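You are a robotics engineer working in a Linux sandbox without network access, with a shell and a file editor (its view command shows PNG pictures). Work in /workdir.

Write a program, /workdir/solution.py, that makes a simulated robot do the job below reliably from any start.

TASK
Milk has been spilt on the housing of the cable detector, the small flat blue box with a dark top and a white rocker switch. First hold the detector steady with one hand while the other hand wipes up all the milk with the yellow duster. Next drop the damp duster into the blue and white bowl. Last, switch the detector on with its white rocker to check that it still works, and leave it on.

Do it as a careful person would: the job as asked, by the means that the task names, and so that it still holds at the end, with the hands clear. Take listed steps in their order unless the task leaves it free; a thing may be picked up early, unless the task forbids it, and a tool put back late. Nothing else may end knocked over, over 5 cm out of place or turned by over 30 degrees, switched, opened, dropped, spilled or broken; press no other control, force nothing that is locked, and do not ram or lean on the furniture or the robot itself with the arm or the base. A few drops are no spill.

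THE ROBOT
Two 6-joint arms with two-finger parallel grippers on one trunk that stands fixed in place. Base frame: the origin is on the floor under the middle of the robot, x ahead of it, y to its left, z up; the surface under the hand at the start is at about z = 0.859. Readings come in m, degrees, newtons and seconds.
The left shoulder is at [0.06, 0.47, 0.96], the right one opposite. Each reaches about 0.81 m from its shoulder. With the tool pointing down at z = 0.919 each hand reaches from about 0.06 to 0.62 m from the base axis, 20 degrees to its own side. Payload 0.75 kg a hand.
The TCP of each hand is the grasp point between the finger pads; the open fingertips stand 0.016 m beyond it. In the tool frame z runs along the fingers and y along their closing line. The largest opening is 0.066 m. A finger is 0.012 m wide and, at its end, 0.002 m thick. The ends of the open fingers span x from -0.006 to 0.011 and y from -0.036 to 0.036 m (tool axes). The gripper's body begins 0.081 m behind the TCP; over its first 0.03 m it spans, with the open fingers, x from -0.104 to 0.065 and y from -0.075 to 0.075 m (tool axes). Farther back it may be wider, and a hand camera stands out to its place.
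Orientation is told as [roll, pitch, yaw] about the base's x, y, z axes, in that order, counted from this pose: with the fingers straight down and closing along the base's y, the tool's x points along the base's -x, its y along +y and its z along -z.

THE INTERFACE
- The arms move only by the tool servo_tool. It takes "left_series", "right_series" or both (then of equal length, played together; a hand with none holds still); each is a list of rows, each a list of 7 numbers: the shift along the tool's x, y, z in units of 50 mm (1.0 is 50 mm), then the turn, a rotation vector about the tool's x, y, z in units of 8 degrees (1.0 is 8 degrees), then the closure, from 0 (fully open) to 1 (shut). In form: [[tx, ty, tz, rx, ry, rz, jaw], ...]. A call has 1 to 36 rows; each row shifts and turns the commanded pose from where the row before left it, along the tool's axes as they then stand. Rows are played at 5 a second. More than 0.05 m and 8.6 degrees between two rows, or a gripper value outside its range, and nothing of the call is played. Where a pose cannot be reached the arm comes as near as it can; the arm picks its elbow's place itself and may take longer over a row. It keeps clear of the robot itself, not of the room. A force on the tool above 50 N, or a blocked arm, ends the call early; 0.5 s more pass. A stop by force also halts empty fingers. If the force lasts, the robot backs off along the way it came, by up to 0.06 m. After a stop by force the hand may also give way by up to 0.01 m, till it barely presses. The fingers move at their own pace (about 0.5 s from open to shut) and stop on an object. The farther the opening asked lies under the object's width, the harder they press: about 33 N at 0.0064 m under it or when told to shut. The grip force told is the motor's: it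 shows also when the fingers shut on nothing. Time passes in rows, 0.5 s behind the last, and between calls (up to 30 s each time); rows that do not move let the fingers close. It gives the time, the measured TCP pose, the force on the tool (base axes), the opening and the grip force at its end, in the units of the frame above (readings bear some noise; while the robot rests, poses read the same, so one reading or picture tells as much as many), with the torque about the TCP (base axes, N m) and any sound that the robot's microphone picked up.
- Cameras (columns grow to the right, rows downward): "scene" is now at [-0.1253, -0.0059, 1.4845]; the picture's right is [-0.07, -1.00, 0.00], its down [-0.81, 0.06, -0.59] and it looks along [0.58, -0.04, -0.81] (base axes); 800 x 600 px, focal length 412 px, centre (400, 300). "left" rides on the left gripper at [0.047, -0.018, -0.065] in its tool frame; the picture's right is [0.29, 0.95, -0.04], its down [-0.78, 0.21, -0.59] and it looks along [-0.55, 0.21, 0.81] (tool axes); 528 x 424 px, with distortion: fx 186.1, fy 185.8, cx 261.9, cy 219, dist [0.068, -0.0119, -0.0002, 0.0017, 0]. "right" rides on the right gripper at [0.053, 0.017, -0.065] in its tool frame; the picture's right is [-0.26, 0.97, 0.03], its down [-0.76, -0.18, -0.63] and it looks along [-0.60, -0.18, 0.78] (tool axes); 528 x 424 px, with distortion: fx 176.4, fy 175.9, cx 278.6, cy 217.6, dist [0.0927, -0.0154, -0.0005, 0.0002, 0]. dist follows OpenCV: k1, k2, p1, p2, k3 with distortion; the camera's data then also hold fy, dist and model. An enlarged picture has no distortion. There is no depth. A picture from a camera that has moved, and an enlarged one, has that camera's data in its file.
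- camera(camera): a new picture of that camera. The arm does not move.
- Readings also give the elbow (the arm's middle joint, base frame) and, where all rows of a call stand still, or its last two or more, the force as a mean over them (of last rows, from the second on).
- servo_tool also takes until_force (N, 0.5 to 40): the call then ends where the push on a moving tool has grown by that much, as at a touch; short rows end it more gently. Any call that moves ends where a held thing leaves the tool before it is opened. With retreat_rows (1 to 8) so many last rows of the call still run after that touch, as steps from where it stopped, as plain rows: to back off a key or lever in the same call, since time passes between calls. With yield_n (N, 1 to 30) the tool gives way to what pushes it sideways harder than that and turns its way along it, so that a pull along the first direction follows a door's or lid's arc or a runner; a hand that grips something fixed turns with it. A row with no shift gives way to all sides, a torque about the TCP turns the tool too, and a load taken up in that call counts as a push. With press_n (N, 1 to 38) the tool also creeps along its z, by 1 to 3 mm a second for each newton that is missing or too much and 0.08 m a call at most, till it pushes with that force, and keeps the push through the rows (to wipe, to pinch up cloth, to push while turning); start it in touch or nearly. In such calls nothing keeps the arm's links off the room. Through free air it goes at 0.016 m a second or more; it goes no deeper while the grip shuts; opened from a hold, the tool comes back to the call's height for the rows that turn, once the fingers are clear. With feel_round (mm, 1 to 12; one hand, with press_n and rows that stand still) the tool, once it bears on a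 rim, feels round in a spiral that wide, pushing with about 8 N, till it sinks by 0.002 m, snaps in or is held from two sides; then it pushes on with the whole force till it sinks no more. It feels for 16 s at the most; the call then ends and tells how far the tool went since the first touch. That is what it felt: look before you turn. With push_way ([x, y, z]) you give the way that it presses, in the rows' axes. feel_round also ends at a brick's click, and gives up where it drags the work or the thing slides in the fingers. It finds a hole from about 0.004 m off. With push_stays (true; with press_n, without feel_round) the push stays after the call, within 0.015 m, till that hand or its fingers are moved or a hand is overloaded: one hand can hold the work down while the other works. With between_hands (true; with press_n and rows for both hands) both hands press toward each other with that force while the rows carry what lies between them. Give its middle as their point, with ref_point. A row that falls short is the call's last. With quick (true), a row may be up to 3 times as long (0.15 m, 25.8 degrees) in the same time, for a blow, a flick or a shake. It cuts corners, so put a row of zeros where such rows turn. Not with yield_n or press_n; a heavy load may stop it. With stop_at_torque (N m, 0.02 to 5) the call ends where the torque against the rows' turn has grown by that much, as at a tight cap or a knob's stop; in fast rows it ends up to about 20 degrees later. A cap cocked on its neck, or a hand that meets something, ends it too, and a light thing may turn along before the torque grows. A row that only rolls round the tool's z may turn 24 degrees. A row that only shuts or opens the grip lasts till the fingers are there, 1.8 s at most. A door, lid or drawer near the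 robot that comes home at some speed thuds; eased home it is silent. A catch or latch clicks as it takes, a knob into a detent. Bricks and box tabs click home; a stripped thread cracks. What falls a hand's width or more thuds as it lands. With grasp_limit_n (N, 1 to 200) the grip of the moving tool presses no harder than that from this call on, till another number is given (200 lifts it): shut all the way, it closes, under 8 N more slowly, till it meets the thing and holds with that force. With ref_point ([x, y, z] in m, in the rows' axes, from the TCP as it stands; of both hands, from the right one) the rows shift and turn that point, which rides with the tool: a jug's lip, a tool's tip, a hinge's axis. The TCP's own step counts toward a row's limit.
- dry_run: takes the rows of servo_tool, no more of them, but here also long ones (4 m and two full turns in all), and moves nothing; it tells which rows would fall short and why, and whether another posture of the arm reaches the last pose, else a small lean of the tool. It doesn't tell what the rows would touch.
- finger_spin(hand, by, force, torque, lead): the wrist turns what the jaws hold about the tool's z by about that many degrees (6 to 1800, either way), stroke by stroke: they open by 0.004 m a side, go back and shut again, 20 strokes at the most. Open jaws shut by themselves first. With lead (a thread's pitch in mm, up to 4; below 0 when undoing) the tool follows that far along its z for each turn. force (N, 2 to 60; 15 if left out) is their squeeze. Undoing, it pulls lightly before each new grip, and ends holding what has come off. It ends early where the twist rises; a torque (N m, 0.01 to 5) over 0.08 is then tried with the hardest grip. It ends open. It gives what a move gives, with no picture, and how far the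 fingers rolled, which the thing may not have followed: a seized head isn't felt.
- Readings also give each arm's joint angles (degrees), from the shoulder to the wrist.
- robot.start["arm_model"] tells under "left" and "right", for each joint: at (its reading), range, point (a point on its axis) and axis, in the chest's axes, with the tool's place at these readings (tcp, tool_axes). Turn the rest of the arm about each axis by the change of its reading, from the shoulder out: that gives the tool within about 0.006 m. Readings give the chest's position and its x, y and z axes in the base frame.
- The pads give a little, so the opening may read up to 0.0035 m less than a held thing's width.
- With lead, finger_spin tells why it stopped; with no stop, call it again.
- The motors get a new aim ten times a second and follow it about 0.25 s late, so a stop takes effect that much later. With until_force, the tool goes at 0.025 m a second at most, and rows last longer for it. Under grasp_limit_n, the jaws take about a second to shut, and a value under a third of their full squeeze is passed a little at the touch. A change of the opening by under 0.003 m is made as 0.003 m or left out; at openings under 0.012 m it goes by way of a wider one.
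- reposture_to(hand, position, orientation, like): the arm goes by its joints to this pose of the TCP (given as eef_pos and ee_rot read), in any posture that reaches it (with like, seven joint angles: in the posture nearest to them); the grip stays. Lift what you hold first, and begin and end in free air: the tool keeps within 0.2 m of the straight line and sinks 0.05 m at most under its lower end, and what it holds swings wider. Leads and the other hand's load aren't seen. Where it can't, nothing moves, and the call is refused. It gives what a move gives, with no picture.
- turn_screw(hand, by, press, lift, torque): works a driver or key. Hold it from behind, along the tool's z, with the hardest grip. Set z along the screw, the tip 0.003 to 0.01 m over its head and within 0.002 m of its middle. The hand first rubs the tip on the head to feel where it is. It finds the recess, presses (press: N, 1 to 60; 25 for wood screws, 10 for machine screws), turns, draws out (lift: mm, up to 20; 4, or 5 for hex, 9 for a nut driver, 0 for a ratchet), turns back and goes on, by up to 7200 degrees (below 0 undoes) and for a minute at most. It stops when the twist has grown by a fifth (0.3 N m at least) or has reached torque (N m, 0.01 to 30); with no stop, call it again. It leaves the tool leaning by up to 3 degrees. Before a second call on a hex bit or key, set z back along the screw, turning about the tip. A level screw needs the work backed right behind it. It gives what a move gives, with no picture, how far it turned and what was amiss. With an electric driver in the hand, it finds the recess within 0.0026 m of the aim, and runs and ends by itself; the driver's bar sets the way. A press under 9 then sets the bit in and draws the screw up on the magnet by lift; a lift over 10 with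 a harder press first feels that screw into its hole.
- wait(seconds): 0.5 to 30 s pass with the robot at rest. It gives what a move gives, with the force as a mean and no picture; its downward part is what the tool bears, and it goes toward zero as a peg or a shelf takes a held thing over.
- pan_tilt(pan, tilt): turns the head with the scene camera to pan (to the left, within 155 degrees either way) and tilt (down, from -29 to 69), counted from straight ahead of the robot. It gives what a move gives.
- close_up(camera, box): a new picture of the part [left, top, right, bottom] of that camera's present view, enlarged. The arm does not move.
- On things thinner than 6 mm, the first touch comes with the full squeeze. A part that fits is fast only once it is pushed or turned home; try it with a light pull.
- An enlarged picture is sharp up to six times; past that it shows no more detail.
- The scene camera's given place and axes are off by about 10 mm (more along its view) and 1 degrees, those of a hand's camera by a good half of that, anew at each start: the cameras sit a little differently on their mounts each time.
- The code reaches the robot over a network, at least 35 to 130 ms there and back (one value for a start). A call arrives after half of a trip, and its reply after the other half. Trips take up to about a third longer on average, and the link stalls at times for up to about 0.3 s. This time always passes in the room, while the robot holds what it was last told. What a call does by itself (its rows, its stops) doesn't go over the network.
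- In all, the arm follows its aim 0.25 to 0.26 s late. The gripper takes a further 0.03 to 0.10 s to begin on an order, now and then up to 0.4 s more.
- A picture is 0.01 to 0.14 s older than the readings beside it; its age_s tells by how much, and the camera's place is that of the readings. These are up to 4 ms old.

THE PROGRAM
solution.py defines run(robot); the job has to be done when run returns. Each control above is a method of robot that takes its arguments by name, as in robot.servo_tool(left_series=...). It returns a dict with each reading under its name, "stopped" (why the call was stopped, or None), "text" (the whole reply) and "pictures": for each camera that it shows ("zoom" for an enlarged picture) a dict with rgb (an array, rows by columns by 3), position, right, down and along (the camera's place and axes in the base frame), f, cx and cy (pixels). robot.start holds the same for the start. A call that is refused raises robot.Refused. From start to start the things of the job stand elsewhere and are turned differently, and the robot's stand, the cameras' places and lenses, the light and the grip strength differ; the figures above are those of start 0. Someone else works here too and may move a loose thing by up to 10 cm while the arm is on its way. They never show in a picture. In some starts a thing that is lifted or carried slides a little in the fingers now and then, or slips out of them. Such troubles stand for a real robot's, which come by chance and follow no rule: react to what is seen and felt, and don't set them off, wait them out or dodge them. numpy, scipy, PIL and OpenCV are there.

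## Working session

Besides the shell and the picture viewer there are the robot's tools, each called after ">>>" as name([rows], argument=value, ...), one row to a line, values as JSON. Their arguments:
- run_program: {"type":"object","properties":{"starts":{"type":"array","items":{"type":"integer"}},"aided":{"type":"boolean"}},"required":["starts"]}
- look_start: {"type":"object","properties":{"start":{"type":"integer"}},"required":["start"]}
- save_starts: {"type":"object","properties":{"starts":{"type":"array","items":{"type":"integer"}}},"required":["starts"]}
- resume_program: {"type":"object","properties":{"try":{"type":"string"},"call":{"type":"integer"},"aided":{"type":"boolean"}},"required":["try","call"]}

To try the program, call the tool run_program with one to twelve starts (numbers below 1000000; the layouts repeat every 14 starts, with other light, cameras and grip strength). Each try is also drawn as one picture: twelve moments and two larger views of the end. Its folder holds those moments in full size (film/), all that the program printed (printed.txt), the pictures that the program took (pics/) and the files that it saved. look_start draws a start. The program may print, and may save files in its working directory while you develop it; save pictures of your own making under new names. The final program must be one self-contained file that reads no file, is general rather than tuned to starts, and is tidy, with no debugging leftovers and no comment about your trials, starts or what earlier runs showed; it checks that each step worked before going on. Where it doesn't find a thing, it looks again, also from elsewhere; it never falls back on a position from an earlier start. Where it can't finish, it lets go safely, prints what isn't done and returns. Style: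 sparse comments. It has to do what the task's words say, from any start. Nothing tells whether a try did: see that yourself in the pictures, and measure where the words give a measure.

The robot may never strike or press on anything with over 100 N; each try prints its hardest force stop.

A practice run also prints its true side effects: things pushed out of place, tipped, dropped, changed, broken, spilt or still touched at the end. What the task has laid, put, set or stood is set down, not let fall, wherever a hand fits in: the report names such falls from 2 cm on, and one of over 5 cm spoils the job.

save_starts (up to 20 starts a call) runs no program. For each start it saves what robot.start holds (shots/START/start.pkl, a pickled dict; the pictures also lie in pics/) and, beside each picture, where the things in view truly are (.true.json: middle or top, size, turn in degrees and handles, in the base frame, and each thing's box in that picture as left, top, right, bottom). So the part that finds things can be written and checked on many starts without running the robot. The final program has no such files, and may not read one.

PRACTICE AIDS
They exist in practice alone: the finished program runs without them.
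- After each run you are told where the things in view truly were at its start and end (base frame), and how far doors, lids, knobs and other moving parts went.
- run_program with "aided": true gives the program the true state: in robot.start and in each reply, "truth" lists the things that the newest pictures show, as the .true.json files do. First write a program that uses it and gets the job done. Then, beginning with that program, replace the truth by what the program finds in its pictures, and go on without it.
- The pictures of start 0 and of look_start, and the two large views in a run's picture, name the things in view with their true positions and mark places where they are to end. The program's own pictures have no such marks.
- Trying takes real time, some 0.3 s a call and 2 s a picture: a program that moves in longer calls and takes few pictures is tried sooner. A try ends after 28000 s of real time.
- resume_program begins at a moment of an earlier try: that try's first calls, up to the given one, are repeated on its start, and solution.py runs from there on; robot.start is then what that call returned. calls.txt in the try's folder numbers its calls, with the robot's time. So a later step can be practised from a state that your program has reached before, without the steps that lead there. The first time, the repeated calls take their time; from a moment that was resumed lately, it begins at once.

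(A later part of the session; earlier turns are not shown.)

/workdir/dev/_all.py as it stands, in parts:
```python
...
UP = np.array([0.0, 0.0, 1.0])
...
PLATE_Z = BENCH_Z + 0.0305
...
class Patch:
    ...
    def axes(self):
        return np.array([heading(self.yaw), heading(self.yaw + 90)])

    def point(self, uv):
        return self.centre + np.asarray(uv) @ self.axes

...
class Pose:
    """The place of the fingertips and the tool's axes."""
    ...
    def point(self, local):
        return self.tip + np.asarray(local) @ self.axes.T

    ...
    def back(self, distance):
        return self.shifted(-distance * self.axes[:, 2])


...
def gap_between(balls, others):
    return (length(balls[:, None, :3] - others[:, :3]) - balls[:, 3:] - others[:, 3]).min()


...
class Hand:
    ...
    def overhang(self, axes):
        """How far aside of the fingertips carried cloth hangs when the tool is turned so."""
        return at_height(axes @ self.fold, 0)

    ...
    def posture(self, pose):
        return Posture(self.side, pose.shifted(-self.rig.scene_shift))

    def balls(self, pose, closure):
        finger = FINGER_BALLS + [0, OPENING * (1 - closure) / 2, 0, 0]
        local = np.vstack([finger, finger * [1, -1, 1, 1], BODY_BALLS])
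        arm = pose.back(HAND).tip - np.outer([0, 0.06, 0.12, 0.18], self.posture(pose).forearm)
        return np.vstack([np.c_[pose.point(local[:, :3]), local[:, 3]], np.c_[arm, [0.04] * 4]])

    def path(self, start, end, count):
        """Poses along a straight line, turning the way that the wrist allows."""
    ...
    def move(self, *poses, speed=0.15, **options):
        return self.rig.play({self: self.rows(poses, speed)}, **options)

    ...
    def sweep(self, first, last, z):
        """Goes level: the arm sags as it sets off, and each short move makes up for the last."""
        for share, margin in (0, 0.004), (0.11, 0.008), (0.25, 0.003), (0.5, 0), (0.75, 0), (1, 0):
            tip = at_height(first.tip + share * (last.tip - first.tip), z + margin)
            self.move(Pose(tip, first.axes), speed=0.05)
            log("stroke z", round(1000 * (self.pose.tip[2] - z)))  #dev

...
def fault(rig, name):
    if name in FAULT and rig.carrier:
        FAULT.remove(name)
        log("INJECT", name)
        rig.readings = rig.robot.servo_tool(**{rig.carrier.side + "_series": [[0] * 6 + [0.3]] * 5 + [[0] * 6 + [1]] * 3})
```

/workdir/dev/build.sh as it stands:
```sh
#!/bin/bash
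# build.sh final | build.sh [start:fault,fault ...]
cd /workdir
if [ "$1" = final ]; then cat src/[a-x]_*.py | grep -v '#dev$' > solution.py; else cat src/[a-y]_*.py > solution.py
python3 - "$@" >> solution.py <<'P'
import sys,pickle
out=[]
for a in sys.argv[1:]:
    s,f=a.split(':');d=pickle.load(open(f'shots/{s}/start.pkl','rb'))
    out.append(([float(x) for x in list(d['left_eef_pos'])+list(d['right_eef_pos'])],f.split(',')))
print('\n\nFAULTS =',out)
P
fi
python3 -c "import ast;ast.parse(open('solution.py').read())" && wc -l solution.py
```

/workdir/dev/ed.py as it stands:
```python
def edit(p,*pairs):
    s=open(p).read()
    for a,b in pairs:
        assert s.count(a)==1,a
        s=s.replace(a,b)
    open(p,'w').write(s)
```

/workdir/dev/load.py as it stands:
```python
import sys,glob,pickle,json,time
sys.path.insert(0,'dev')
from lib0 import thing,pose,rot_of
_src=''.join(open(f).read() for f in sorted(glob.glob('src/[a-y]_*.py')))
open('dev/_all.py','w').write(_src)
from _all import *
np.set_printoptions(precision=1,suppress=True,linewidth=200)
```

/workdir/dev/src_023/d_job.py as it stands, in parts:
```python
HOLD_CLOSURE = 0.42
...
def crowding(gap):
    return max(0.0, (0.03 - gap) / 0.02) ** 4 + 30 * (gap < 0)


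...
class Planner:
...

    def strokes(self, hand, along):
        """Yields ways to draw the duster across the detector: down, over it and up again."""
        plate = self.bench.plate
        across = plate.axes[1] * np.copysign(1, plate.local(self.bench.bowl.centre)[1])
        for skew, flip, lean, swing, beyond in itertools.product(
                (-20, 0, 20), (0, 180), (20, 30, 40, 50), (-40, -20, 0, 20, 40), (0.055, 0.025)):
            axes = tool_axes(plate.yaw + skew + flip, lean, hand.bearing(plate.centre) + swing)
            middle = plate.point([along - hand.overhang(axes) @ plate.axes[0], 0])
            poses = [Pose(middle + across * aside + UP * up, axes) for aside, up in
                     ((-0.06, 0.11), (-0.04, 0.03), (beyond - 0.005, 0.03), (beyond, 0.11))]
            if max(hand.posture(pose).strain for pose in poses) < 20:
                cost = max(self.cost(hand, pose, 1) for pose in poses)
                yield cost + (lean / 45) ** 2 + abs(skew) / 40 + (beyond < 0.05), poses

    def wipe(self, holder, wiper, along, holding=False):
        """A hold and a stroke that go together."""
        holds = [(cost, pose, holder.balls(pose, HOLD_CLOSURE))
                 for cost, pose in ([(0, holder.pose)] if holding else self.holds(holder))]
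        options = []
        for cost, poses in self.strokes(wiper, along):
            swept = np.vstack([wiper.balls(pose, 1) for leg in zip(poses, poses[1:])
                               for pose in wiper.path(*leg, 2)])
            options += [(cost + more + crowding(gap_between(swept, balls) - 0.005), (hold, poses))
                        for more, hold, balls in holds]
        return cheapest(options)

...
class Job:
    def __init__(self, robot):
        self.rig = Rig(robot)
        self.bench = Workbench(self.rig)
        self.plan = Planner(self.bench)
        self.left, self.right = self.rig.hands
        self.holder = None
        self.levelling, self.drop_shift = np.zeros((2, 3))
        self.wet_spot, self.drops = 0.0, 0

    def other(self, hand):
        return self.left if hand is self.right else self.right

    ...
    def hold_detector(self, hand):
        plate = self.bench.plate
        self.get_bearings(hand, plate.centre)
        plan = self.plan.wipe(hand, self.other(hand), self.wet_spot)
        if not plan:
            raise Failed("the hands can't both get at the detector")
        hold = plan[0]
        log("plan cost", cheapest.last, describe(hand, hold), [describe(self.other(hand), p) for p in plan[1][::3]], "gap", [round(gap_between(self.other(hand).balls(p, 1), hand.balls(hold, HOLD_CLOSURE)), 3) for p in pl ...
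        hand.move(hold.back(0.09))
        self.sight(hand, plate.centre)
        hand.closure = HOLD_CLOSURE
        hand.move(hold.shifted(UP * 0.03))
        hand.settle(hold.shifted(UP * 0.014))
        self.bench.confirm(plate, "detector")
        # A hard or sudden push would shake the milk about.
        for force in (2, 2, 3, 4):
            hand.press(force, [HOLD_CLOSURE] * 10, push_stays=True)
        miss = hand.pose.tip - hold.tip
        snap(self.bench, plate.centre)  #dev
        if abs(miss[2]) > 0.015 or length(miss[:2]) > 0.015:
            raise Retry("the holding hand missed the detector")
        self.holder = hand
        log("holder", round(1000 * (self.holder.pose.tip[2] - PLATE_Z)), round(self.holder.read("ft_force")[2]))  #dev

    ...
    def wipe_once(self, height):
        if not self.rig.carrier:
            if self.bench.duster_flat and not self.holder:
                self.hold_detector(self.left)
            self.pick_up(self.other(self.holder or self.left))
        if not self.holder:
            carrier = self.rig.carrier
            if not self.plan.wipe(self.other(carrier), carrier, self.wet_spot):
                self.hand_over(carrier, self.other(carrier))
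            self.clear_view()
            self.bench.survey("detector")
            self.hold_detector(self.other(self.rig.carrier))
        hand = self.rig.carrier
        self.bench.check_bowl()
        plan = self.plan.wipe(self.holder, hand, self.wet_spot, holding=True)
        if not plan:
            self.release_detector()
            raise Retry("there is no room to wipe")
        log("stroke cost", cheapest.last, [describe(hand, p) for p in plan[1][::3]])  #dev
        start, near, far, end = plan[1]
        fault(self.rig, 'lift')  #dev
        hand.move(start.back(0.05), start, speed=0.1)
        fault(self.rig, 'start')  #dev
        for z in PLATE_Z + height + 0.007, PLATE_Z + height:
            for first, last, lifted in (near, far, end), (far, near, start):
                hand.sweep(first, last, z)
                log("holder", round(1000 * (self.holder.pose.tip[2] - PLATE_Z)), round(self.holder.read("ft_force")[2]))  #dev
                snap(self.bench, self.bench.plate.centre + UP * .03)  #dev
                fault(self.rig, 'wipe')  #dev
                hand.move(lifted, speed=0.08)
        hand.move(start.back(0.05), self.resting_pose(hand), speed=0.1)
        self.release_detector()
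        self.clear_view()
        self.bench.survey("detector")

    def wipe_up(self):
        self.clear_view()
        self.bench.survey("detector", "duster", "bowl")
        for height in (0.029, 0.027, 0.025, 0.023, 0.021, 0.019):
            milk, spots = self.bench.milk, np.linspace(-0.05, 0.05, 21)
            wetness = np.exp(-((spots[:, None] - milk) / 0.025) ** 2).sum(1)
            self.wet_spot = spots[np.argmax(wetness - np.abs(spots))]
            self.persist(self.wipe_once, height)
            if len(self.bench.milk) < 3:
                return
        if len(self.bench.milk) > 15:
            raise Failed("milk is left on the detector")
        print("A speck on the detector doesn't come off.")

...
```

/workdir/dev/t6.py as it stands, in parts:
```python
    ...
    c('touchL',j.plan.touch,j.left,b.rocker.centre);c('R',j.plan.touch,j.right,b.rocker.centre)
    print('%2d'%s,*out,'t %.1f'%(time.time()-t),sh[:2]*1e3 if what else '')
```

```bash
cd /workdir && dev/build.sh && python3 dev/t6.py | cut -c1-22 > /tmp/before.txt; python3 - <<'E'
import sys;sys.path.insert(0,'dev')
from ed import edit
edit('src/d_job.py',
('''    def strokes(self, hand, along):
        """Yields ways to draw the duster across the detector: down, over it and up again."""''',
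'''    def strokes(self, hand, lanes):
        """Yields ways to draw the duster across the detector: in each lane down, over and up."""'''),
('''            middle = plate.point([along - hand.overhang(axes) @ plate.axes[0], 0])
            poses = [Pose(middle + across * aside + UP * up, axes) for aside, up in
                     ((-0.06, 0.11), (-0.04, 0.03), (beyond - 0.005, 0.03), (beyond, 0.11))]
            if max(hand.posture(pose).strain for pose in poses) < 20:
                cost = max(self.cost(hand, pose, 1) for pose in poses)
                yield cost + (lean / 45) ** 2 + abs(skew) / 40 + (beyond < 0.05), poses

    def wipe(self, holder, wiper, along, holding=False):
        """A hold and a stroke that go together."""''',
'''            ahead = hand.overhang(axes) @ plate.axes[0]
            profile = (-0.06, 0.11), (-0.04, 0.03), (beyond - 0.005, 0.03), (beyond, 0.11)
            strokes = [[Pose(plate.point([lane - ahead, 0]) + across * aside + UP * up, axes)
                        for aside, up in profile] for lane in lanes]
            outer = strokes[0] + strokes[-1]
            if all(hand.posture(pose).strain < 20 for pose in outer):
                cost = max(self.cost(hand, pose, 1) for pose in outer)
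                yield cost + (lean / 45) ** 2 + abs(skew) / 40 + (beyond < 0.05), strokes

    def wipe(self, holder, wiper, lanes, holding=False):
        """A hold and strokes that go together."""'''),
('''        for cost, poses in self.strokes(wiper, along):
            swept = np.vstack([wiper.balls(pose, 1) for leg in zip(poses, poses[1:])
                               for pose in wiper.path(*leg, 2)])
            options += [(cost + more + crowding(gap_between(swept, balls) - 0.005), (hold, poses))
''','''        for cost, strokes in self.strokes(wiper, lanes):
            legs = [leg for poses in (strokes[0], strokes[-1]) for leg in zip(poses, poses[1:])]
            swept = np.vstack([wiper.balls(pose, 1) for leg in legs for pose in wiper.path(*leg, 2)])
            options += [(cost + more + crowding(gap_between(swept, balls) - 0.005), (hold, strokes))
'''),
('''        self.levelling, self.drop_shift = np.zeros((2, 3))
        self.wet_spot, self.drops = 0.0, 0
''','''        self.levelling, self.drop_shift, self.lanes = np.zeros((3, 3))
        self.drops = 0
'''),
('self.other(hand), self.wet_spot)','self.other(hand), self.lanes)'),
('carrier, self.wet_spot)','carrier, self.lanes)'),
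('hand, self.wet_spot, holding','hand, self.lanes, holding'),
('for p in plan[1][::3]], "gap", [round(gap_between(self.other(hand).balls(p, 1), hand.balls(hold, HOLD_CLOSURE)), 3) for p in plan[1]])',
 'for p in plan[1][-1][::3]], "gap", [round(gap_between(self.other(hand).balls(p, 1), hand.balls(hold, HOLD_CLOSURE)), 3) for p in plan[1][-1]])'),
('''for p in plan[1][::3]])  #dev
        start, near, far, end = plan[1]
        fault(self.rig, 'lift')  #dev
        hand.move(start.back(0.05), start, speed=0.1)
        fault(self.rig, 'start')  #dev
        for z in PLATE_Z + height + 0.007, PLATE_Z + height:
            for first, last, lifted in (near, far, end), (far, near, start):
                hand.sweep(first, last, z)
''','''for p in plan[1][-1][::3]], self.lanes * 1000)  #dev
        strokes = plan[1]
        fault(self.rig, 'lift')  #dev
        hand.move(strokes[0][0].back(0.05), speed=0.1)
        fault(self.rig, 'start')  #dev
        for (start, near, far, end), margin in zip(strokes, (0.007, 0, 0)):
            hand.move(start, speed=0.1)
            for first, last, lifted in (near, far, end), (far, near, start):
                hand.sweep(first, last, PLATE_Z + height + margin)
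'''),
('''            self.wet_spot = spots[np.argmax(wetness - np.abs(spots))]
''','''            wettest = spots[np.argmax(wetness - np.abs(spots))]
            # Cloth that rides on the rocker bridges the drops beside it, so work outward to them.
            self.lanes = wettest - np.clip(1.5 * wettest, -0.03, 0.03) * np.array([1, 0.6, 0])
'''),
)
E
sed -i 's/,\.005)/,LANES)/g; s/^what=/import os;W=float(os.environ.get("W",.005));LANES=W-np.clip(1.5*W,-.03,.03)*np.array([1,.6,0])\nwhat=/' dev/t6.py; dev/build.sh; for w in 0.005 0.025 0.05 -0.02 -0.05; do W=$w python3 dev/t6.py | awk '{print $3,$5,$NF}' > /tmp/w$w.txt; done; paste /tmp/before.txt /tmp/w0.005.txt /tmp/w0.025.txt /tmp/w0.05.txt /tmp/w-0.02.txt /tmp/w-0.05.txt
```

```text
1434 solution.py
1439 solution.py
 0 wipe  3.2 rev  5.9 	3.5 5.9 3.0	3.6 5.9 3.0	2.5 7.0 3.2	4.0 5.9 2.8	8.0 5.6 2.6
 1 wipe  2.2 rev  2.0 	2.4 2.0 2.9	2.5 2.7 2.9	1.9 5.0 3.2	3.8 2.1 2.8	9.1 1.9 2.7
 2 wipe  3.2 rev  2.3 	3.4 2.6 4.9	3.6 3.8 4.9	2.5 5.7 5.2	3.8 3.3 4.5	6.1 2.8 4.1
 3 wipe  2.3 rev 19.4 	2.3 19.6 3.5	3.8 19.6 3.4	8.3 19.3 3.3	2.6 19.6 3.5	2.2 20.5 3.4
 4 wipe  0.9 rev  1.8 	1.1 1.9 4.6	1.2 2.4 4.8	0.6 4.4 5.3	1.4 1.9 4.7	3.4 1.5 4.0
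 5 wipe  5.3 rev  XXX 	5.3 XXX 2.1	8.1 XXX 2.2	XXX XXX 2.2	5.5 XXX 2.2	4.4 XXX 2.3
 6 wipe  3.3 rev  XXX 	3.3 XXX 2.7	5.2 XXX 2.7	9.6 XXX 2.8	3.4 XXX 2.8	2.4 XXX 2.8
 7 wipe  1.2 rev  1.0 	1.2 1.3 4.8	1.6 1.3 4.7	3.0 0.8 4.2	1.2 1.5 4.7	0.6 3.7 5.5
 8 wipe  2.7 rev  XXX 	3.2 XXX 3.2	3.2 XXX 3.3	2.7 XXX 3.2	3.7 XXX 3.2	8.4 XXX 3.1
 9 wipe  0.9 rev  1.2 	1.1 1.2 4.5	1.2 1.8 4.5	0.9 2.8 4.9	1.5 1.2 4.2	2.9 0.9 3.8
10 wipe  1.8 rev  1.3 	1.8 1.3 5.2	1.8 2.2 5.2	1.8 4.3 5.2	2.3 1.6 5.1	4.0 0.6 4.8
11 wipe  1.7 rev  1.3 	2.0 1.3 4.0	2.1 2.2 4.0	1.4 4.4 4.4	2.6 1.5 3.9	5.8 0.9 3.6
12 wipe  1.8 rev  1.4 	1.8 1.5 3.3	2.4 1.5 3.1	7.2 1.4 3.0	1.8 1.8 3.3	1.4 3.1 3.5
13 wipe  3.4 rev  XXX 	3.4 XXX 3.4	5.6 XXX 3.4	4.8 XXX 3.5	3.5 XXX 3.6	3.2 XXX 3.2
```

```bash
cd /workdir && sed -i 's/np.linspace(-0.05, 0.05, 21)/np.linspace(-0.04, 0.04, 17)/' src/d_job.py && dev/build.sh && for w in 0.03 0.04 -0.04; do W=$w python3 dev/t6.py | awk '{printf "%s ",$3}'; echo; done; for seed in 1 2; do W=0.0 python3 dev/t6.py det $seed | awk '{printf "%s/%s ",$3,$5}'; echo;  W=0.03 python3 dev/t6.py det $seed | awk '{printf "%s/%s ",$3,$5}'; echo; done
```

```text
1439 solution.py
3.4 2.3 3.4 5.3 1.0 8.7 5.8 1.8 3.0 1.0 1.8 1.9 2.6 5.8 
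2.9 2.0 3.0 6.0 0.8 11.3 7.1 2.0 2.7 0.9 1.8 1.5 4.2 7.8 
6.6 6.5 4.7 2.2 2.1 4.5 2.7 0.8 6.2 2.6 2.9 3.8 1.4 3.1 
1.8/1.5 4.9/5.7 1.1/1.7 3.3/XXX 1.0/2.1 XXX/XXX XXX/XXX 1.1/1.5 5.3/XXX 1.0/1.1 1.6/1.1 2.8/5.2 1.3/1.2 3.8/XXX 
1.8/2.3 7.7/5.8 1.1/2.3 6.2/XXX 1.0/2.7 XXX/XXX XXX/XXX 1.8/1.5 5.3/XXX 1.0/1.8 1.6/2.4 3.5/8.0 2.6/1.2 6.3/XXX 
6.9/XXX 13.6/XXX 1.5/2.1 1.7/2.0 1.0/2.0 XXX/XXX 3.1/XXX 1.0/1.5 3.2/XXX 2.3/1.5 1.5/1.1 2.8/2.1 XXX/XXX 3.3/XXX 
8.8/XXX 13.6/XXX 1.5/2.8 3.0/2.0 1.0/2.4 XXX/XXX 5.5/XXX 2.3/1.5 3.7/XXX 2.3/1.8 1.5/2.3 2.8/2.9 XXX/XXX 5.0/XXX 
```

```bash
cd /workdir && sed -i "s/sh\[:2\]\*1e3 if what else '')/(sh[:2]*1e3,b.plate.centre[:2]*1e3,round(b.plate.yaw),b.bowl.centre[:2]*1e3) if what else '')/" dev/t6.py; for seed in 1 2 3 4; do (W=0.0 python3 dev/t6.py det $seed | grep 'wipe  XXX' > /tmp/x$seed.txt) & done; wait; cat /tmp/x?.txt; nproc
```

```text
 5 wipe  XXX rev  XXX pinch  0.2 ho  3.9 dropL  0.5 R  XXX touchL  0.0 R  XXX t 4.6 (array([50.7, 56.8]), array([459.7, 174.8]), 140, array([716., 226.]))
 6 wipe  XXX rev  XXX pinch  0.3 ho  4.0 dropL  0.3 R  1.4 touchL  0.1 R 23.5 t 4.7 (array([20.3, 67.5]), array([319.3, 200.5]), 144, array([514., 104.]))
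 5 wipe  XXX rev  XXX pinch  0.2 ho  3.4 dropL  0.5 R  XXX touchL  0.0 R  6.4 t 4.4 (array([ 85.5, -17.7]), array([494.5, 100.3]), 140, array([716., 226.]))
12 wipe  XXX rev  XXX pinch  0.2 ho  4.0 dropL  0.2 R  XXX touchL  0.2 R  XXX t 4.5 (array([28.4, 91.1]), array([456.4, 158.1]), 105, array([615., 178.]))
 1 wipe  XXX rev  XXX pinch  0.3 ho  3.6 dropL  0.3 R  9.6 touchL  0.2 R  3.0 t 4.6 (array([64.2, 43.1]), array([407.2, 167.1]), -59, array([546., 168.]))
 5 wipe  XXX rev  XXX pinch  0.2 ho  4.2 dropL  0.5 R  XXX touchL  0.0 R  XXX t 4.4 (array([-18.3,  84. ]), array([390.7, 202. ]), 140, array([716., 226.]))
 5 wipe  XXX rev  XXX pinch  0.2 ho  3.5 dropL  0.5 R  XXX touchL  0.0 R  8.4 t 4.3 (array([74.4, -7.4]), array([483.4, 110.6]), 140, array([716., 226.]))
 6 wipe  XXX rev  XXX pinch  0.3 ho  4.1 dropL  0.3 R  1.4 touchL  0.0 R  XXX t 4.5 (array([37. , 75.8]), array([336. , 208.8]), 144, array([514., 104.]))
2
```

```bash
cd /workdir && python3 - <<'E'
import sys;sys.path.insert(0,'dev')
from ed import edit
edit('src/d_job.py',
('(-20, 0, 20), (0, 180), (20, 30, 40, 50), (-40','(-20, 0, 20), (0, 180), range(20, 70, 10), (-40'),
('''                yield cost + (lean / 45) ** 2 + abs(skew) / 40 + (beyond < 0.05), strokes
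''','''                cost += (lean / 45) ** 2 + 5 * (lean > 50)
                yield cost + abs(skew) / 40 + (beyond < 0.05), strokes
'''))
E
dev/build.sh; W=0.0 python3 dev/t6.py | awk '{printf "%s/%s ",$3,$5}'; echo; for seed in 1 2 3 4; do (W=0.0 python3 dev/t6.py det $seed | awk '$3=="XXX"||$3>8' > /tmp/x$seed.txt) & done; wait; cat /tmp/x?.txt | cut -c1-24,84-
```

```text
1440 solution.py
3.4/5.9 2.3/2.0 3.3/2.4 2.3/19.6 1.0/1.9 4.9/XXX 3.2/XXX 1.0/1.2 3.0/XXX 1.0/1.1 1.8/1.1 1.9/1.1 1.7/1.5 3.4/XXX 
 5 wipe  XXX rev  XXX pi (array([50.7, 56.8]), array([459.7, 174.8]), 140, array([716., 226.]))
 6 wipe 11.4 rev  XXX pi (array([20.3, 67.5]), array([319.3, 200.5]), 144, array([514., 104.]))
 1 wipe  9.2 rev  XXX pi (array([23.7, 57.5]), array([366.7, 181.5]), -59, array([546., 168.]))
 5 wipe 11.8 rev  XXX pi (array([ 85.5, -17.7]), array([494.5, 100.3]), 140, array([716., 226.]))
12 wipe 21.6 rev  XXX pi (array([28.4, 91.1]), array([456.4, 158.1]), 105, array([615., 178.]))
 1 wipe 10.8 rev  XXX pi (array([64.2, 43.1]), array([407.2, 167.1]), -59, array([546., 168.]))
 5 wipe  XXX rev  XXX pi (array([-18.3,  84. ]), array([390.7, 202. ]), 140, array([716., 226.]))
 6 wipe  8.8 rev  XXX pi (array([-21.7,  69.2]), array([277.3, 202.2]), 144, array([514., 104.]))
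 5 wipe 12.7 rev  XXX pi (array([74.4, -7.4]), array([483.4, 110.6]), 140, array([716., 226.]))
 6 wipe  XXX rev  XXX pi (array([37. , 75.8]), array([336. , 208.8]), 144, array([514., 104.]))
12 wipe  9.5 rev  5.1 pi (array([-10.9,  96.6]), array([417.1, 163.6]), 105, array([615., 178.]))
```

```bash
cd /workdir && dev/build.sh final && python3 dev/lint.py; dev/build.sh && tail -2 solution.py
```

```text
1329 solution.py
unused name SPREAD 738
undefined set()
965 101             swept = np.vstack([wiper.balls(pose, 1) for leg in legs for pose in wiper.path(*leg, 2)])
["# Rough sizes, to know the things by. The bench's nominal height only fixes the scene frame.", "# The duster's sheen depends on the viewpoint, so it only serves the wide searches.", 'STIFF_LENGTH = 0.025  # how far cloth stands out of the fingers before it hangs down', '# In tool axes from the fingertips: balls (x, y, z, radius) and the corners of an open finger', "self.alarm_level += 0.08  # so that a mere shadow can't hold the job up for good", '# A hard or sudden push would shake the milk about.', "# A duster that isn't caught slides toward the finger that stood higher.", '# Cloth that rides on the rocker bridges the drops beside it, so work outward to them.', '# The near wall can hide it from the head.']
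1440 solution.py

FAULTS = []
```

```bash
cd /workdir && python3 - <<'E'
import sys;sys.path.insert(0,'dev')
from ed import edit
edit('src/d_job.py',
('''            legs = [leg for poses in (strokes[0], strokes[-1]) for leg in zip(poses, poses[1:])]
            swept = np.vstack([wiper.balls(pose, 1) for leg in legs for pose in wiper.path(*leg, 2)])
''','''            swept = np.vstack([wiper.balls(pose, 1) for poses in (strokes[0], strokes[-1])
                               for leg in zip(poses, poses[1:]) for pose in wiper.path(*leg, 2)])
'''))
E
dev/build.sh
```

```text
1440 solution.py
```

>>> run_program(starts=[48,31,21,50,41,59,61,62,69,68])

```text
start 48: the program ran to its end; ended at 172 s after 120 calls; force stops 0; side effects: none; picture: runs/024_start48/film.png
truly, at the start (base frame, m): yellow duster middle [0.294, -0.112, 0.86], its own corners [[0.259, -0.242, 0.86], [0.259, -0.241, 0.861], [0.262, 0.014, 0.861], [0.26, 0.017, 0.86]], 53% lying open; cable detector middle [0.299, 0.133, 0.874], turned -37.0 degrees; cereal bowl middle [0.514, 0.104, 0.894], turned -97.0 degrees; cable detector switch middle [0.262, 0.16, 0.893], turned to -12.0 degrees (shut -12.0, open 12.0); vice jaw middle [0.506, -0.257, 0.959], slid to 0.0 (shut 0.0, open 0.064); vice handle middle [0.534, -0.338, 0.903], turned to 0.0 degrees (shut 0.0, open 2880.0); moisture meter middle [0.287, 0.502, 0.872], turned -80.0 degrees; moisture meter switch middle [0.279, 0.547, 0.889], turned to -12.0 degrees (shut -12.0, open 12.0)
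truly, at the end (base frame, m): yellow duster middle [0.52, 0.115, 0.89], its own corners [[0.489, 0.12, 0.869], [0.494, 0.115, 0.868], [0.483, 0.111, 0.871], [0.483, 0.111, 0.869]], 16% lying open; cable detector middle [0.297, 0.134, 0.874], turned -37.0 degrees; cereal bowl middle [0.514, 0.104, 0.894], turned -97.0 degrees; cable detector switch middle [0.262, 0.161, 0.893], turned to 12.0 degrees (shut -12.0, open 12.0); moisture meter middle [0.287, 0.502, 0.872], turned -80.0 degrees; moisture meter switch middle [0.279, 0.547, 0.889], turned to -12.0 degrees (shut -12.0, open 12.0); vice jaw middle [0.506, -0.257, 0.959], slid to 0.0 (shut 0.0, open 0.064); vice handle middle [0.534, -0.338, 0.903], turned to 0.0 degrees (shut 0.0, open 2880.0); pipe press trigger middle [0.309, 0.736, 1.013], slid to -0.0 (shut 0.0, open 0.008); pipe press middle [0.334, 0.74, 1.016], turned -175.0 degrees; painted skirting length middle [0.554, 0.559, 0.87], turned -94.0 degrees; pipe press battery middle [0.342, 0.738, 0.885], turned -175.0 degrees
truly, parts that move: cable detector switch turns from -12 (shut) to 12 (open) degrees: -12 at the start, -12 to 12 on the way, 12 at the end; vice jaw slides from 0 (shut) to 64 (open) mm: 0 at the start, 0 to 0 on the way, 0 at the end; vice handle turns from 0 (shut) to 2880 (open) degrees: 0 at the start, 0 to 0 on the way, 0 at the end; moisture meter switch turns from -12 (shut) to 12 (open) degrees: -12 at the start, -12 to -12 on the way, -12 at the end; pipe press trigger slides from 0 (shut) to 8 (open) mm: -0 at the start, -0 to -0 on the way, -0 at the end
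Done: the milk is wiped up, the duster is in the bowl and the detector is on.

start 31: the program ran to its end; ended at 196 s after 129 calls; force stops 0; side effects: none; picture: runs/024_start31/film.png
truly, at the start (base frame, m): yellow duster middle [0.371, -0.173, 0.869], its own corners [[0.347, -0.305, 0.868], [0.347, -0.304, 0.87], [0.33, -0.05, 0.87], [0.328, -0.047, 0.869]], 53% lying open; cable detector middle [0.374, 0.045, 0.882], turned -38.0 degrees; cereal bowl middle [0.68, 0.182, 0.904], turned 80.0 degrees; cable detector switch middle [0.338, 0.073, 0.901], turned to -12.0 degrees (shut -12.0, open 12.0); moisture meter middle [0.315, 0.456, 0.88], turned -92.0 degrees; moisture meter switch middle [0.317, 0.502, 0.897], turned to -12.0 degrees (shut -12.0, open 12.0); vice jaw middle [0.594, -0.301, 0.967], slid to 0.0 (shut 0.0, open 0.064)
truly, at the end (base frame, m): yellow duster middle [0.683, 0.183, 0.891], its own corners [[0.687, 0.153, 0.879], [0.695, 0.16, 0.877], [0.684, 0.149, 0.882], [0.685, 0.15, 0.881]], 17% lying open; cable detector middle [0.374, 0.044, 0.882], turned -39.0 degrees; cereal bowl middle [0.68, 0.182, 0.904], turned 80.0 degrees; cable detector switch middle [0.339, 0.072, 0.901], turned to 12.0 degrees (shut -12.0, open 12.0); moisture meter middle [0.315, 0.456, 0.88], turned -92.0 degrees; moisture meter switch middle [0.317, 0.502, 0.897], turned to -12.0 degrees (shut -12.0, open 12.0); pipe press trigger middle [0.321, 0.673, 1.022], slid to -0.0 (shut 0.0, open 0.008); pipe press middle [0.345, 0.68, 1.025], turned -171.0 degrees; pipe press battery middle [0.353, 0.678, 0.893], turned -171.0 degrees; vice jaw middle [0.594, -0.301, 0.967], slid to 0.0 (shut 0.0, open 0.064); painted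 skirting length middle [0.585, 0.508, 0.878], turned -87.0 degrees; vice handle middle [0.629, -0.379, 0.911], turned to 0.0 degrees (shut 0.0, open 2880.0)
truly, parts that move: cable detector switch turns from -12 (shut) to 12 (open) degrees: -12 at the start, -12 to 12 on the way, 12 at the end; moisture meter switch turns from -12 (shut) to 12 (open) degrees: -12 at the start, -12 to -12 on the way, -12 at the end; vice jaw slides from 0 (shut) to 64 (open) mm: 0 at the start, 0 to 0 on the way, 0 at the end; vice handle turns from 0 (shut) to 2880 (open) degrees: 0 at the start, 0 to 0 on the way, 0 at the end; pipe press trigger slides from 0 (shut) to 8 (open) mm: -0 at the start, -0 to -0 on the way, -0 at the end; digital level switch turns from -12 (shut) to 12 (open) degrees: -12 at the start, -12 to -12 on the way, -12 at the end
Done: the milk is wiped up, the duster is in the bowl and the detector is on.

start 21: the program ran to its end; ended at 175 s after 123 calls; force stops 0; side effects: none; picture: runs/024_start21/film.png
truly, at the start (base frame, m): yellow duster middle [0.297, -0.148, 0.867], its own corners [[0.257, -0.276, 0.867], [0.258, -0.275, 0.869], [0.27, -0.02, 0.869], [0.268, -0.018, 0.867]], 53% lying open; cable detector middle [0.316, 0.082, 0.881], turned -92.0 degrees; cereal bowl middle [0.483, 0.125, 0.9], turned 168.0 degrees; cable detector switch middle [0.317, 0.127, 0.9], turned to -12.0 degrees (shut -12.0, open 12.0); vice jaw middle [0.503, -0.3, 0.966], slid to 0.0 (shut 0.0, open 0.064); moisture meter middle [0.311, 0.461, 0.879], turned -53.0 degrees; moisture meter switch middle [0.283, 0.498, 0.896], turned to -12.0 degrees (shut -12.0, open 12.0); painted skirting length middle [0.558, 0.456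, 0.877], turned -100.0 degrees; vice handle middle [0.529, -0.382, 0.91], turned to 0.0 degrees (shut 0.0, open 2880.0); oak block middle [0.653, 0.021, 0.908], turned 42.0 degrees
truly, at the end (base frame, m): yellow duster middle [0.481, 0.142, 0.894], its own corners [[0.458, 0.131, 0.875], [0.465, 0.128, 0.875], [0.453, 0.119, 0.876], [0.451, 0.12, 0.875]], 17% lying open; cable detector middle [0.315, 0.083, 0.881], turned -92.0 degrees; cereal bowl middle [0.483, 0.125, 0.9], turned 168.0 degrees; cable detector switch middle [0.316, 0.128, 0.9], turned to 12.0 degrees (shut -12.0, open 12.0); moisture meter switch middle [0.283, 0.498, 0.896], turned to -12.0 degrees (shut -12.0, open 12.0); moisture meter middle [0.311, 0.461, 0.879], turned -53.0 degrees; vice jaw middle [0.503, -0.3, 0.966], slid to 0.0 (shut 0.0, open 0.064); vice handle middle [0.529, -0.382, 0.91], turned to 0.0 degrees (shut 0.0, open 2880.0); pipe press trigger middle [0.344, 0.699, 1.02], slid to -0.0 (shut 0.0, open 0.008); pipe press middle [0.369, 0.702, 1.023], turned -178.0 degrees; painted skirting length middle [0.558, 0.456, 0.877], turned -100.0 degrees; pipe press battery middle [0.376, 0.7, 0.892], turned -178.0 degrees
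truly, parts that move: cable detector switch turns from -12 (shut) to 12 (open) degrees: -12 at the start, -12 to 12 on the way, 12 at the end; vice jaw slides from 0 (shut) to 64 (open) mm: 0 at the start, 0 to 0 on the way, 0 at the end; moisture meter switch turns from -12 (shut) to 12 (open) degrees: -12 at the start, -12 to -12 on the way, -12 at the end; vice handle turns from 0 (shut) to 2880 (open) degrees: 0 at the start, 0 to 0 on the way, 0 at the end; pipe press trigger slides from 0 (shut) to 8 (open) mm: -0 at the start, -0 to -0 on the way, -0 at the end
Done: the milk is wiped up, the duster is in the bowl and the detector is on.

start 50: the program ran to its end; ended at 201 s after 131 calls; force stops 0; side effects: none; picture: runs/024_start50/film.png
truly, at the start (base frame, m): yellow duster middle [0.383, -0.153, 0.858], its own corners [[0.363, -0.285, 0.858], [0.363, -0.284, 0.859], [0.337, -0.03, 0.859], [0.335, -0.028, 0.858]], 53% lying open; cable detector middle [0.355, 0.083, 0.872], turned 147.0 degrees; cereal bowl middle [0.629, 0.203, 0.89], turned 1.0 degrees; cable detector switch middle [0.393, 0.058, 0.891], turned to -12.0 degrees (shut -12.0, open 12.0); moisture meter middle [0.308, 0.459, 0.87], turned -139.0 degrees; moisture meter switch middle [0.342, 0.489, 0.887], turned to -12.0 degrees (shut -12.0, open 12.0); vice jaw middle [0.61, -0.273, 0.957], slid to 0.0 (shut 0.0, open 0.064)
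truly, at the end (base frame, m): yellow duster middle [0.62, 0.199, 0.885], its own corners [[0.617, 0.189, 0.865], [0.626, 0.196, 0.866], [0.623, 0.186, 0.87], [0.621, 0.188, 0.868]], 19% lying open; cable detector middle [0.358, 0.081, 0.872], turned 147.0 degrees; cereal bowl middle [0.629, 0.203, 0.89], turned 1.0 degrees; cable detector switch middle [0.395, 0.056, 0.891], turned to 12.0 degrees (shut -12.0, open 12.0); moisture meter middle [0.308, 0.459, 0.87], turned -139.0 degrees; moisture meter switch middle [0.342, 0.489, 0.887], turned to -12.0 degrees (shut -12.0, open 12.0); pipe press trigger middle [0.304, 0.692, 1.011], slid to -0.0 (shut 0.0, open 0.008); pipe press middle [0.328, 0.699, 1.014], turned -169.0 degrees; pipe press battery middle [0.336, 0.698, 0.883], turned -169.0 degrees; vice jaw middle [0.61, -0.273, 0.957], slid to 0.0 (shut 0.0, open 0.064); painted skirting length middle [0.582, 0.525, 0.868], turned -84.0 degrees; vice handle middle [0.647, -0.35, 0.901], turned to 0.0 degrees (shut 0.0, open 2880.0)
truly, parts that move: cable detector switch turns from -12 (shut) to 12 (open) degrees: -12 at the start, -12 to 12 on the way, 12 at the end; moisture meter switch turns from -12 (shut) to 12 (open) degrees: -12 at the start, -12 to -12 on the way, -12 at the end; vice jaw slides from 0 (shut) to 64 (open) mm: 0 at the start, 0 to 0 on the way, 0 at the end; vice handle turns from 0 (shut) to 2880 (open) degrees: 0 at the start, 0 to 0 on the way, 0 at the end; pipe press trigger slides from 0 (shut) to 8 (open) mm: -0 at the start, -0 to -0 on the way, -0 at the end
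Done: the milk is wiped up, the duster is in the bowl and the detector is on.

start 41: the program ran to its end; ended at 187 s after 132 calls; force stops 0; side effects: none; picture: runs/024_start41/film.png
truly, at the start (base frame, m): yellow duster middle [0.335, -0.157, 0.867], its own corners [[0.306, -0.289, 0.866], [0.307, -0.288, 0.868], [0.297, -0.033, 0.868], [0.295, -0.03, 0.867]], 53% lying open; cable detector middle [0.352, 0.078, 0.88], turned -16.0 degrees; cereal bowl middle [0.604, 0.186, 0.899], turned -172.0 degrees; cable detector switch middle [0.309, 0.09, 0.899], turned to -12.0 degrees (shut -12.0, open 12.0); moisture meter middle [0.294, 0.476, 0.878], turned -49.0 degrees; moisture meter switch middle [0.263, 0.511, 0.895], turned to -12.0 degrees (shut -12.0, open 12.0); vice jaw middle [0.553, -0.291, 0.966], slid to 0.0 (shut 0.0, open 0.064)
truly, at the end (base frame, m): yellow duster middle [0.595, 0.195, 0.889], its own corners [[0.589, 0.171, 0.875], [0.595, 0.176, 0.874], [0.594, 0.155, 0.877], [0.593, 0.156, 0.875]], 17% lying open; cable detector middle [0.351, 0.08, 0.88], turned -16.0 degrees; cereal bowl middle [0.604, 0.186, 0.899], turned -172.0 degrees; cable detector switch middle [0.308, 0.092, 0.899], turned to 12.0 degrees (shut -12.0, open 12.0); moisture meter switch middle [0.263, 0.511, 0.895], turned to -12.0 degrees (shut -12.0, open 12.0); moisture meter middle [0.294, 0.476, 0.878], turned -49.0 degrees; vice jaw middle [0.553, -0.291, 0.966], slid to 0.0 (shut 0.0, open 0.064); pipe press middle [0.334, 0.696, 1.023], turned -173.0 degrees; vice handle middle [0.586, -0.371, 0.909], turned to 0.0 degrees (shut 0.0, open 2880.0); painted skirting length middle [0.546, 0.513, 0.876], turned -90.0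 degrees; pipe press battery middle [0.341, 0.694, 0.891], turned -173.0 degrees
truly, parts that move: cable detector switch turns from -12 (shut) to 12 (open) degrees: -12 at the start, -12 to 12 on the way, 12 at the end; moisture meter switch turns from -12 (shut) to 12 (open) degrees: -12 at the start, -12 to -12 on the way, -12 at the end; vice jaw slides from 0 (shut) to 64 (open) mm: 0 at the start, 0 to 0 on the way, 0 at the end; pipe press trigger slides from 0 (shut) to 8 (open) mm: -0 at the start, -0 to -0 on the way, -0 at the end; vice handle turns from 0 (shut) to 2880 (open) degrees: 0 at the start, 0 to 0 on the way, 0 at the end; digital level switch turns from -12 (shut) to 12 (open) degrees: -12 at the start, -12 to -12 on the way, -12 at the end
Done: the milk is wiped up, the duster is in the bowl and the detector is on.

start 59: the program ran to its end; ended at 204 s after 130 calls; force stops 0; side effects: none; picture: runs/024_start59/film.png
truly, at the start (base frame, m): yellow duster middle [0.371, -0.173, 0.869], its own corners [[0.347, -0.305, 0.868], [0.347, -0.304, 0.87], [0.33, -0.05, 0.87], [0.328, -0.047, 0.869]], 53% lying open; cable detector middle [0.374, 0.045, 0.882], turned -38.0 degrees; cereal bowl middle [0.68, 0.182, 0.904], turned 80.0 degrees; cable detector switch middle [0.338, 0.073, 0.901], turned to -12.0 degrees (shut -12.0, open 12.0); moisture meter middle [0.315, 0.456, 0.88], turned -92.0 degrees; moisture meter switch middle [0.317, 0.502, 0.897], turned to -12.0 degrees (shut -12.0, open 12.0); vice jaw middle [0.594, -0.301, 0.967], slid to 0.0 (shut 0.0, open 0.064)
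truly, at the end (base frame, m): yellow duster middle [0.682, 0.181, 0.906], its own corners [[0.683, 0.219, 0.877], [0.691, 0.217, 0.877], [0.664, 0.146, 0.884], [0.664, 0.148, 0.882]], 18% lying open; cable detector middle [0.372, 0.045, 0.882], turned -39.0 degrees; cereal bowl middle [0.68, 0.182, 0.904], turned 80.0 degrees; cable detector switch middle [0.337, 0.073, 0.901], turned to 12.0 degrees (shut -12.0, open 12.0); moisture meter middle [0.315, 0.456, 0.88], turned -92.0 degrees; moisture meter switch middle [0.317, 0.502, 0.897], turned to -12.0 degrees (shut -12.0, open 12.0); pipe press middle [0.345, 0.68, 1.025], turned -171.0 degrees; vice jaw middle [0.594, -0.301, 0.967], slid to 0.0 (shut 0.0, open 0.064); pipe press battery middle [0.353, 0.678, 0.893], turned -171.0 degrees; painted skirting length middle [0.585, 0.508, 0.878], turned -87.0 degrees; vice handle middle [0.629, -0.379, 0.911], turned to 0.0 degrees (shut 0.0, open 2880.0)
truly, parts that move: cable detector switch turns from -12 (shut) to 12 (open) degrees: -12 at the start, -12 to 12 on the way, 12 at the end; moisture meter switch turns from -12 (shut) to 12 (open) degrees: -12 at the start, -12 to -12 on the way, -12 at the end; vice jaw slides from 0 (shut) to 64 (open) mm: 0 at the start, 0 to 0 on the way, 0 at the end; vice handle turns from 0 (shut) to 2880 (open) degrees: 0 at the start, 0 to 0 on the way, 0 at the end; digital level switch turns from -12 (shut) to 12 (open) degrees: -12 at the start, -12 to -12 on the way, -12 at the end
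Done: the milk is wiped up, the duster is in the bowl and the detector is on.

start 61: the program ran to its end; ended at 183 s after 130 calls; force stops 0; side effects: none; picture: runs/024_start61/film.png
truly, at the start (base frame, m): yellow duster middle [0.421, -0.129, 0.854], its own corners [[0.398, -0.261, 0.853], [0.398, -0.26, 0.855], [0.378, -0.005, 0.855], [0.376, -0.003, 0.853]], 53% lying open; cable detector middle [0.409, 0.118, 0.867], turned -39.0 degrees; cereal bowl middle [0.716, 0.226, 0.887], turned 0.0 degrees; cable detector switch middle [0.374, 0.147, 0.886], turned to -12.0 degrees (shut -12.0, open 12.0); moisture meter middle [0.362, 0.501, 0.865], turned -130.0 degrees; moisture meter switch middle [0.391, 0.537, 0.882], turned to -12.0 degrees (shut -12.0, open 12.0); vice jaw middle [0.645, -0.254, 0.952], slid to 0.0 (shut 0.0, open 0.064)
truly, at the end (base frame, m): yellow duster middle [0.714, 0.244, 0.879], its own corners [[0.698, 0.233, 0.861], [0.709, 0.237, 0.861], [0.685, 0.233, 0.863], [0.687, 0.234, 0.862]], 18% lying open; cable detector middle [0.407, 0.12, 0.867], turned -40.0 degrees; cereal bowl middle [0.716, 0.226, 0.887], turned 0.0 degrees; cable detector switch middle [0.373, 0.148, 0.886], turned to 12.0 degrees (shut -12.0, open 12.0); moisture meter middle [0.362, 0.501, 0.865], turned -130.0 degrees; moisture meter switch middle [0.391, 0.537, 0.882], turned to -12.0 degrees (shut -12.0, open 12.0); press jaw middle [0.3, 0.734, 1.053], slid to -0.0 (shut 0.0, open 0.018); pipe press trigger middle [0.364, 0.717, 1.007], slid to -0.0 (shut 0.0, open 0.008); pipe press middle [0.388, 0.724, 1.009], turned -171.0 degrees; vice jaw middle [0.645, -0.254, 0.952], slid to 0.0 (shut 0.0, open 0.064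); pipe press battery middle [0.395, 0.723, 0.878], turned -171.0 degrees
truly, parts that move: cable detector switch turns from -12 (shut) to 12 (open) degrees: -12 at the start, -12 to 12 on the way, 12 at the end; moisture meter switch turns from -12 (shut) to 12 (open) degrees: -12 at the start, -12 to -12 on the way, -12 at the end; vice jaw slides from 0 (shut) to 64 (open) mm: 0 at the start, 0 to 0 on the way, 0 at the end; pipe press trigger slides from 0 (shut) to 8 (open) mm: -0 at the start, -0 to -0 on the way, -0 at the end; press jaw slides from 0 (shut) to 18 (open) mm: -0 at the start, -0 to -0 on the way, -0 at the end; vice handle turns from 0 (shut) to 2880 (open) degrees: 0 at the start, 0 to 0 on the way, 0 at the end
Done: the milk is wiped up, the duster is in the bowl and the detector is on.

start 62: the program ran to its end; ended at 282 s after 200 calls; force stops 0; side effects: none; picture: runs/024_start62/film.png
truly, at the start (base frame, m): yellow duster middle [0.294, -0.112, 0.86], its own corners [[0.259, -0.242, 0.86], [0.259, -0.241, 0.861], [0.262, 0.014, 0.861], [0.26, 0.017, 0.86]], 53% lying open; cable detector middle [0.299, 0.133, 0.874], turned -37.0 degrees; cereal bowl middle [0.514, 0.104, 0.894], turned -97.0 degrees; cable detector switch middle [0.262, 0.16, 0.893], turned to -12.0 degrees (shut -12.0, open 12.0); moisture meter middle [0.287, 0.502, 0.872], turned -80.0 degrees; vice jaw middle [0.506, -0.257, 0.959], slid to 0.0 (shut 0.0, open 0.064); moisture meter switch middle [0.279, 0.547, 0.889], turned to -12.0 degrees (shut -12.0, open 12.0); vice handle middle [0.534, -0.338, 0.903], turned to 0.0 degrees (shut 0.0, open 2880.0); painted skirting length middle [0.554, 0.559, 0.87], turned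 -94.0 degrees
truly, at the end (base frame, m): yellow duster middle [0.521, 0.112, 0.888], its own corners [[0.494, 0.093, 0.868], [0.539, 0.102, 0.876], [0.488, 0.096, 0.87], [0.488, 0.097, 0.868]], 17% lying open; cable detector middle [0.297, 0.133, 0.874], turned -37.0 degrees; cereal bowl middle [0.514, 0.104, 0.894], turned -97.0 degrees; cable detector switch middle [0.262, 0.16, 0.893], turned to 12.0 degrees (shut -12.0, open 12.0); moisture meter middle [0.287, 0.502, 0.872], turned -80.0 degrees; moisture meter switch middle [0.279, 0.547, 0.889], turned to -12.0 degrees (shut -12.0, open 12.0); vice jaw middle [0.506, -0.257, 0.959], slid to 0.0 (shut 0.0, open 0.064); vice handle middle [0.534, -0.338, 0.903], turned to 0.0 degrees (shut 0.0, open 2880.0); pipe press trigger middle [0.309, 0.736, 1.013], slid to -0.0 (shut 0.0, open 0.008); pipe press middle [0.334, 0.74, 1.016], turned -175.0 degrees; pipe press battery middle [0.342, 0.738, 0.885], turned -175.0 degrees; painted skirting length middle [0.554, 0.559, 0.87], turned -94.0 degrees
truly, parts that move: cable detector switch turns from -12 (shut) to 12 (open) degrees: -12 at the start, -12 to 12 on the way, 12 at the end; vice jaw slides from 0 (shut) to 64 (open) mm: 0 at the start, 0 to 0 on the way, 0 at the end; moisture meter switch turns from -12 (shut) to 12 (open) degrees: -12 at the start, -12 to -12 on the way, -12 at the end; vice handle turns from 0 (shut) to 2880 (open) degrees: 0 at the start, 0 to 0 on the way, 0 at the end; pipe press trigger slides from 0 (shut) to 8 (open) mm: -0 at the start, -0 to -0 on the way, -0 at the end
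Done: the milk is wiped up, the duster is in the bowl and the detector is on.

start 69: the program ran to its end; ended at 193 s after 128 calls; force stops 0; side effects: none; picture: runs/024_start69/film.png
truly, at the start (base frame, m): yellow duster middle [0.335, -0.157, 0.867], its own corners [[0.306, -0.289, 0.866], [0.307, -0.288, 0.868], [0.297, -0.033, 0.868], [0.295, -0.03, 0.867]], 53% lying open; cable detector middle [0.352, 0.078, 0.88], turned -16.0 degrees; cereal bowl middle [0.604, 0.186, 0.899], turned -172.0 degrees; cable detector switch middle [0.309, 0.09, 0.899], turned to -12.0 degrees (shut -12.0, open 12.0); vice jaw middle [0.553, -0.291, 0.966], slid to 0.0 (shut 0.0, open 0.064); vice handle middle [0.586, -0.371, 0.909], turned to 0.0 degrees (shut 0.0, open 2880.0); moisture meter middle [0.294, 0.476, 0.878], turned -49.0 degrees; moisture meter switch middle [0.263, 0.511, 0.895], turned to -12.0 degrees (shut -12.0, open 12.0)
truly, at the end (base frame, m): yellow duster middle [0.598, 0.197, 0.893], its own corners [[0.578, 0.172, 0.876], [0.579, 0.174, 0.874], [0.571, 0.171, 0.88], [0.57, 0.173, 0.879]], 16% lying open; cable detector middle [0.352, 0.078, 0.88], turned -16.0 degrees; cereal bowl middle [0.604, 0.186, 0.899], turned -172.0 degrees; cable detector switch middle [0.309, 0.09, 0.899], turned to 12.0 degrees (shut -12.0, open 12.0); moisture meter switch middle [0.263, 0.511, 0.895], turned to -12.0 degrees (shut -12.0, open 12.0); moisture meter middle [0.294, 0.476, 0.878], turned -49.0 degrees; pipe press trigger middle [0.309, 0.69, 1.02], slid to -0.0 (shut 0.0, open 0.008); press jaw middle [0.247, 0.709, 1.066], slid to -0.0 (shut 0.0, open 0.018); pipe press middle [0.334, 0.696, 1.023], turned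 -173.0 degrees; vice jaw middle [0.553, -0.291, 0.966], slid to 0.0 (shut 0.0, open 0.064); vice handle middle [0.586, -0.371, 0.909], turned to 0.0 degrees (shut 0.0, open 2880.0); painted skirting length middle [0.546, 0.513, 0.876], turned -90.0 degrees; pipe press battery middle [0.341, 0.694, 0.891], turned -173.0 degrees
truly, parts that move: cable detector switch turns from -12 (shut) to 12 (open) degrees: -12 at the start, -12 to 12 on the way, 12 at the end; vice jaw slides from 0 (shut) to 64 (open) mm: 0 at the start, 0 to 0 on the way, 0 at the end; vice handle turns from 0 (shut) to 2880 (open) degrees: 0 at the start, 0 to 0 on the way, 0 at the end; moisture meter switch turns from -12 (shut) to 12 (open) degrees: -12 at the start, -12 to -12 on the way, -12 at the end; pipe press trigger slides from 0 (shut) to 8 (open) mm: -0 at the start, -0 to -0 on the way, -0 at the end; press jaw slides from 0 (shut) to 18 (open) mm: -0 at the start, -0 to -0 on the way, -0 at the end; digital level switch turns from -12 (shut) to 12 (open) degrees: -12 at the start, -12 to -12 on the way, -12 at the end
Done: the milk is wiped up, the duster is in the bowl and the detector is on.

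start 68: the program ran to its end; ended at 190 s after 129 calls; force stops 0; side effects: none; picture: runs/024_start68/film.png
truly, at the start (base frame, m): yellow duster middle [0.432, -0.154, 0.865], its own corners [[0.406, -0.286, 0.864], [0.406, -0.285, 0.866], [0.392, -0.03, 0.866], [0.39, -0.028, 0.864]], 53% lying open; cable detector middle [0.428, 0.067, 0.878], turned -75.0 degrees; cereal bowl middle [0.615, 0.178, 0.897], turned -46.0 degrees; cable detector switch middle [0.416, 0.111, 0.897], turned to -12.0 degrees (shut -12.0, open 12.0); moisture meter middle [0.38, 0.477, 0.876], turned -58.0 degrees; moisture meter switch middle [0.356, 0.516, 0.893], turned to -12.0 degrees (shut -12.0, open 12.0)
truly, at the end (base frame, m): yellow duster middle [0.614, 0.174, 0.897], its own corners [[0.596, 0.169, 0.873], [0.615, 0.181, 0.873], [0.608, 0.167, 0.879], [0.609, 0.174, 0.876]], 13% lying open; cable detector middle [0.429, 0.066, 0.878], turned -75.0 degrees; cereal bowl middle [0.615, 0.178, 0.897], turned -46.0 degrees; cable detector switch middle [0.418, 0.109, 0.897], turned to 12.0 degrees (shut -12.0, open 12.0); moisture meter switch middle [0.356, 0.516, 0.893], turned to -12.0 degrees (shut -12.0, open 12.0); moisture meter middle [0.38, 0.477, 0.876], turned -58.0 degrees; pipe press trigger middle [0.394, 0.693, 1.018], slid to -0.0 (shut 0.0, open 0.008); pipe press middle [0.419, 0.699, 1.02], turned -172.0 degrees; pipe press battery middle [0.426, 0.697, 0.889], turned -172.0 degrees; vice jaw middle [0.653, -0.285, 0.963], slid to 0.0 (shut 0.0, open 0.064)
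truly, parts that move: cable detector switch turns from -12 (shut) to 12 (open) degrees: -12 at the start, -12 to 12 on the way, 12 at the end; moisture meter switch turns from -12 (shut) to 12 (open) degrees: -12 at the start, -12 to -12 on the way, -12 at the end; pipe press trigger slides from 0 (shut) to 8 (open) mm: -0 at the start, -0 to -0 on the way, -0 at the end; vice jaw slides from 0 (shut) to 64 (open) mm: 0 at the start, 0 to 0 on the way, 0 at the end; vice handle turns from 0 (shut) to 2880 (open) degrees: 0 at the start, 0 to 0 on the way, 0 at the end
Done: the milk is wiped up, the duster is in the bowl and the detector is on.
```

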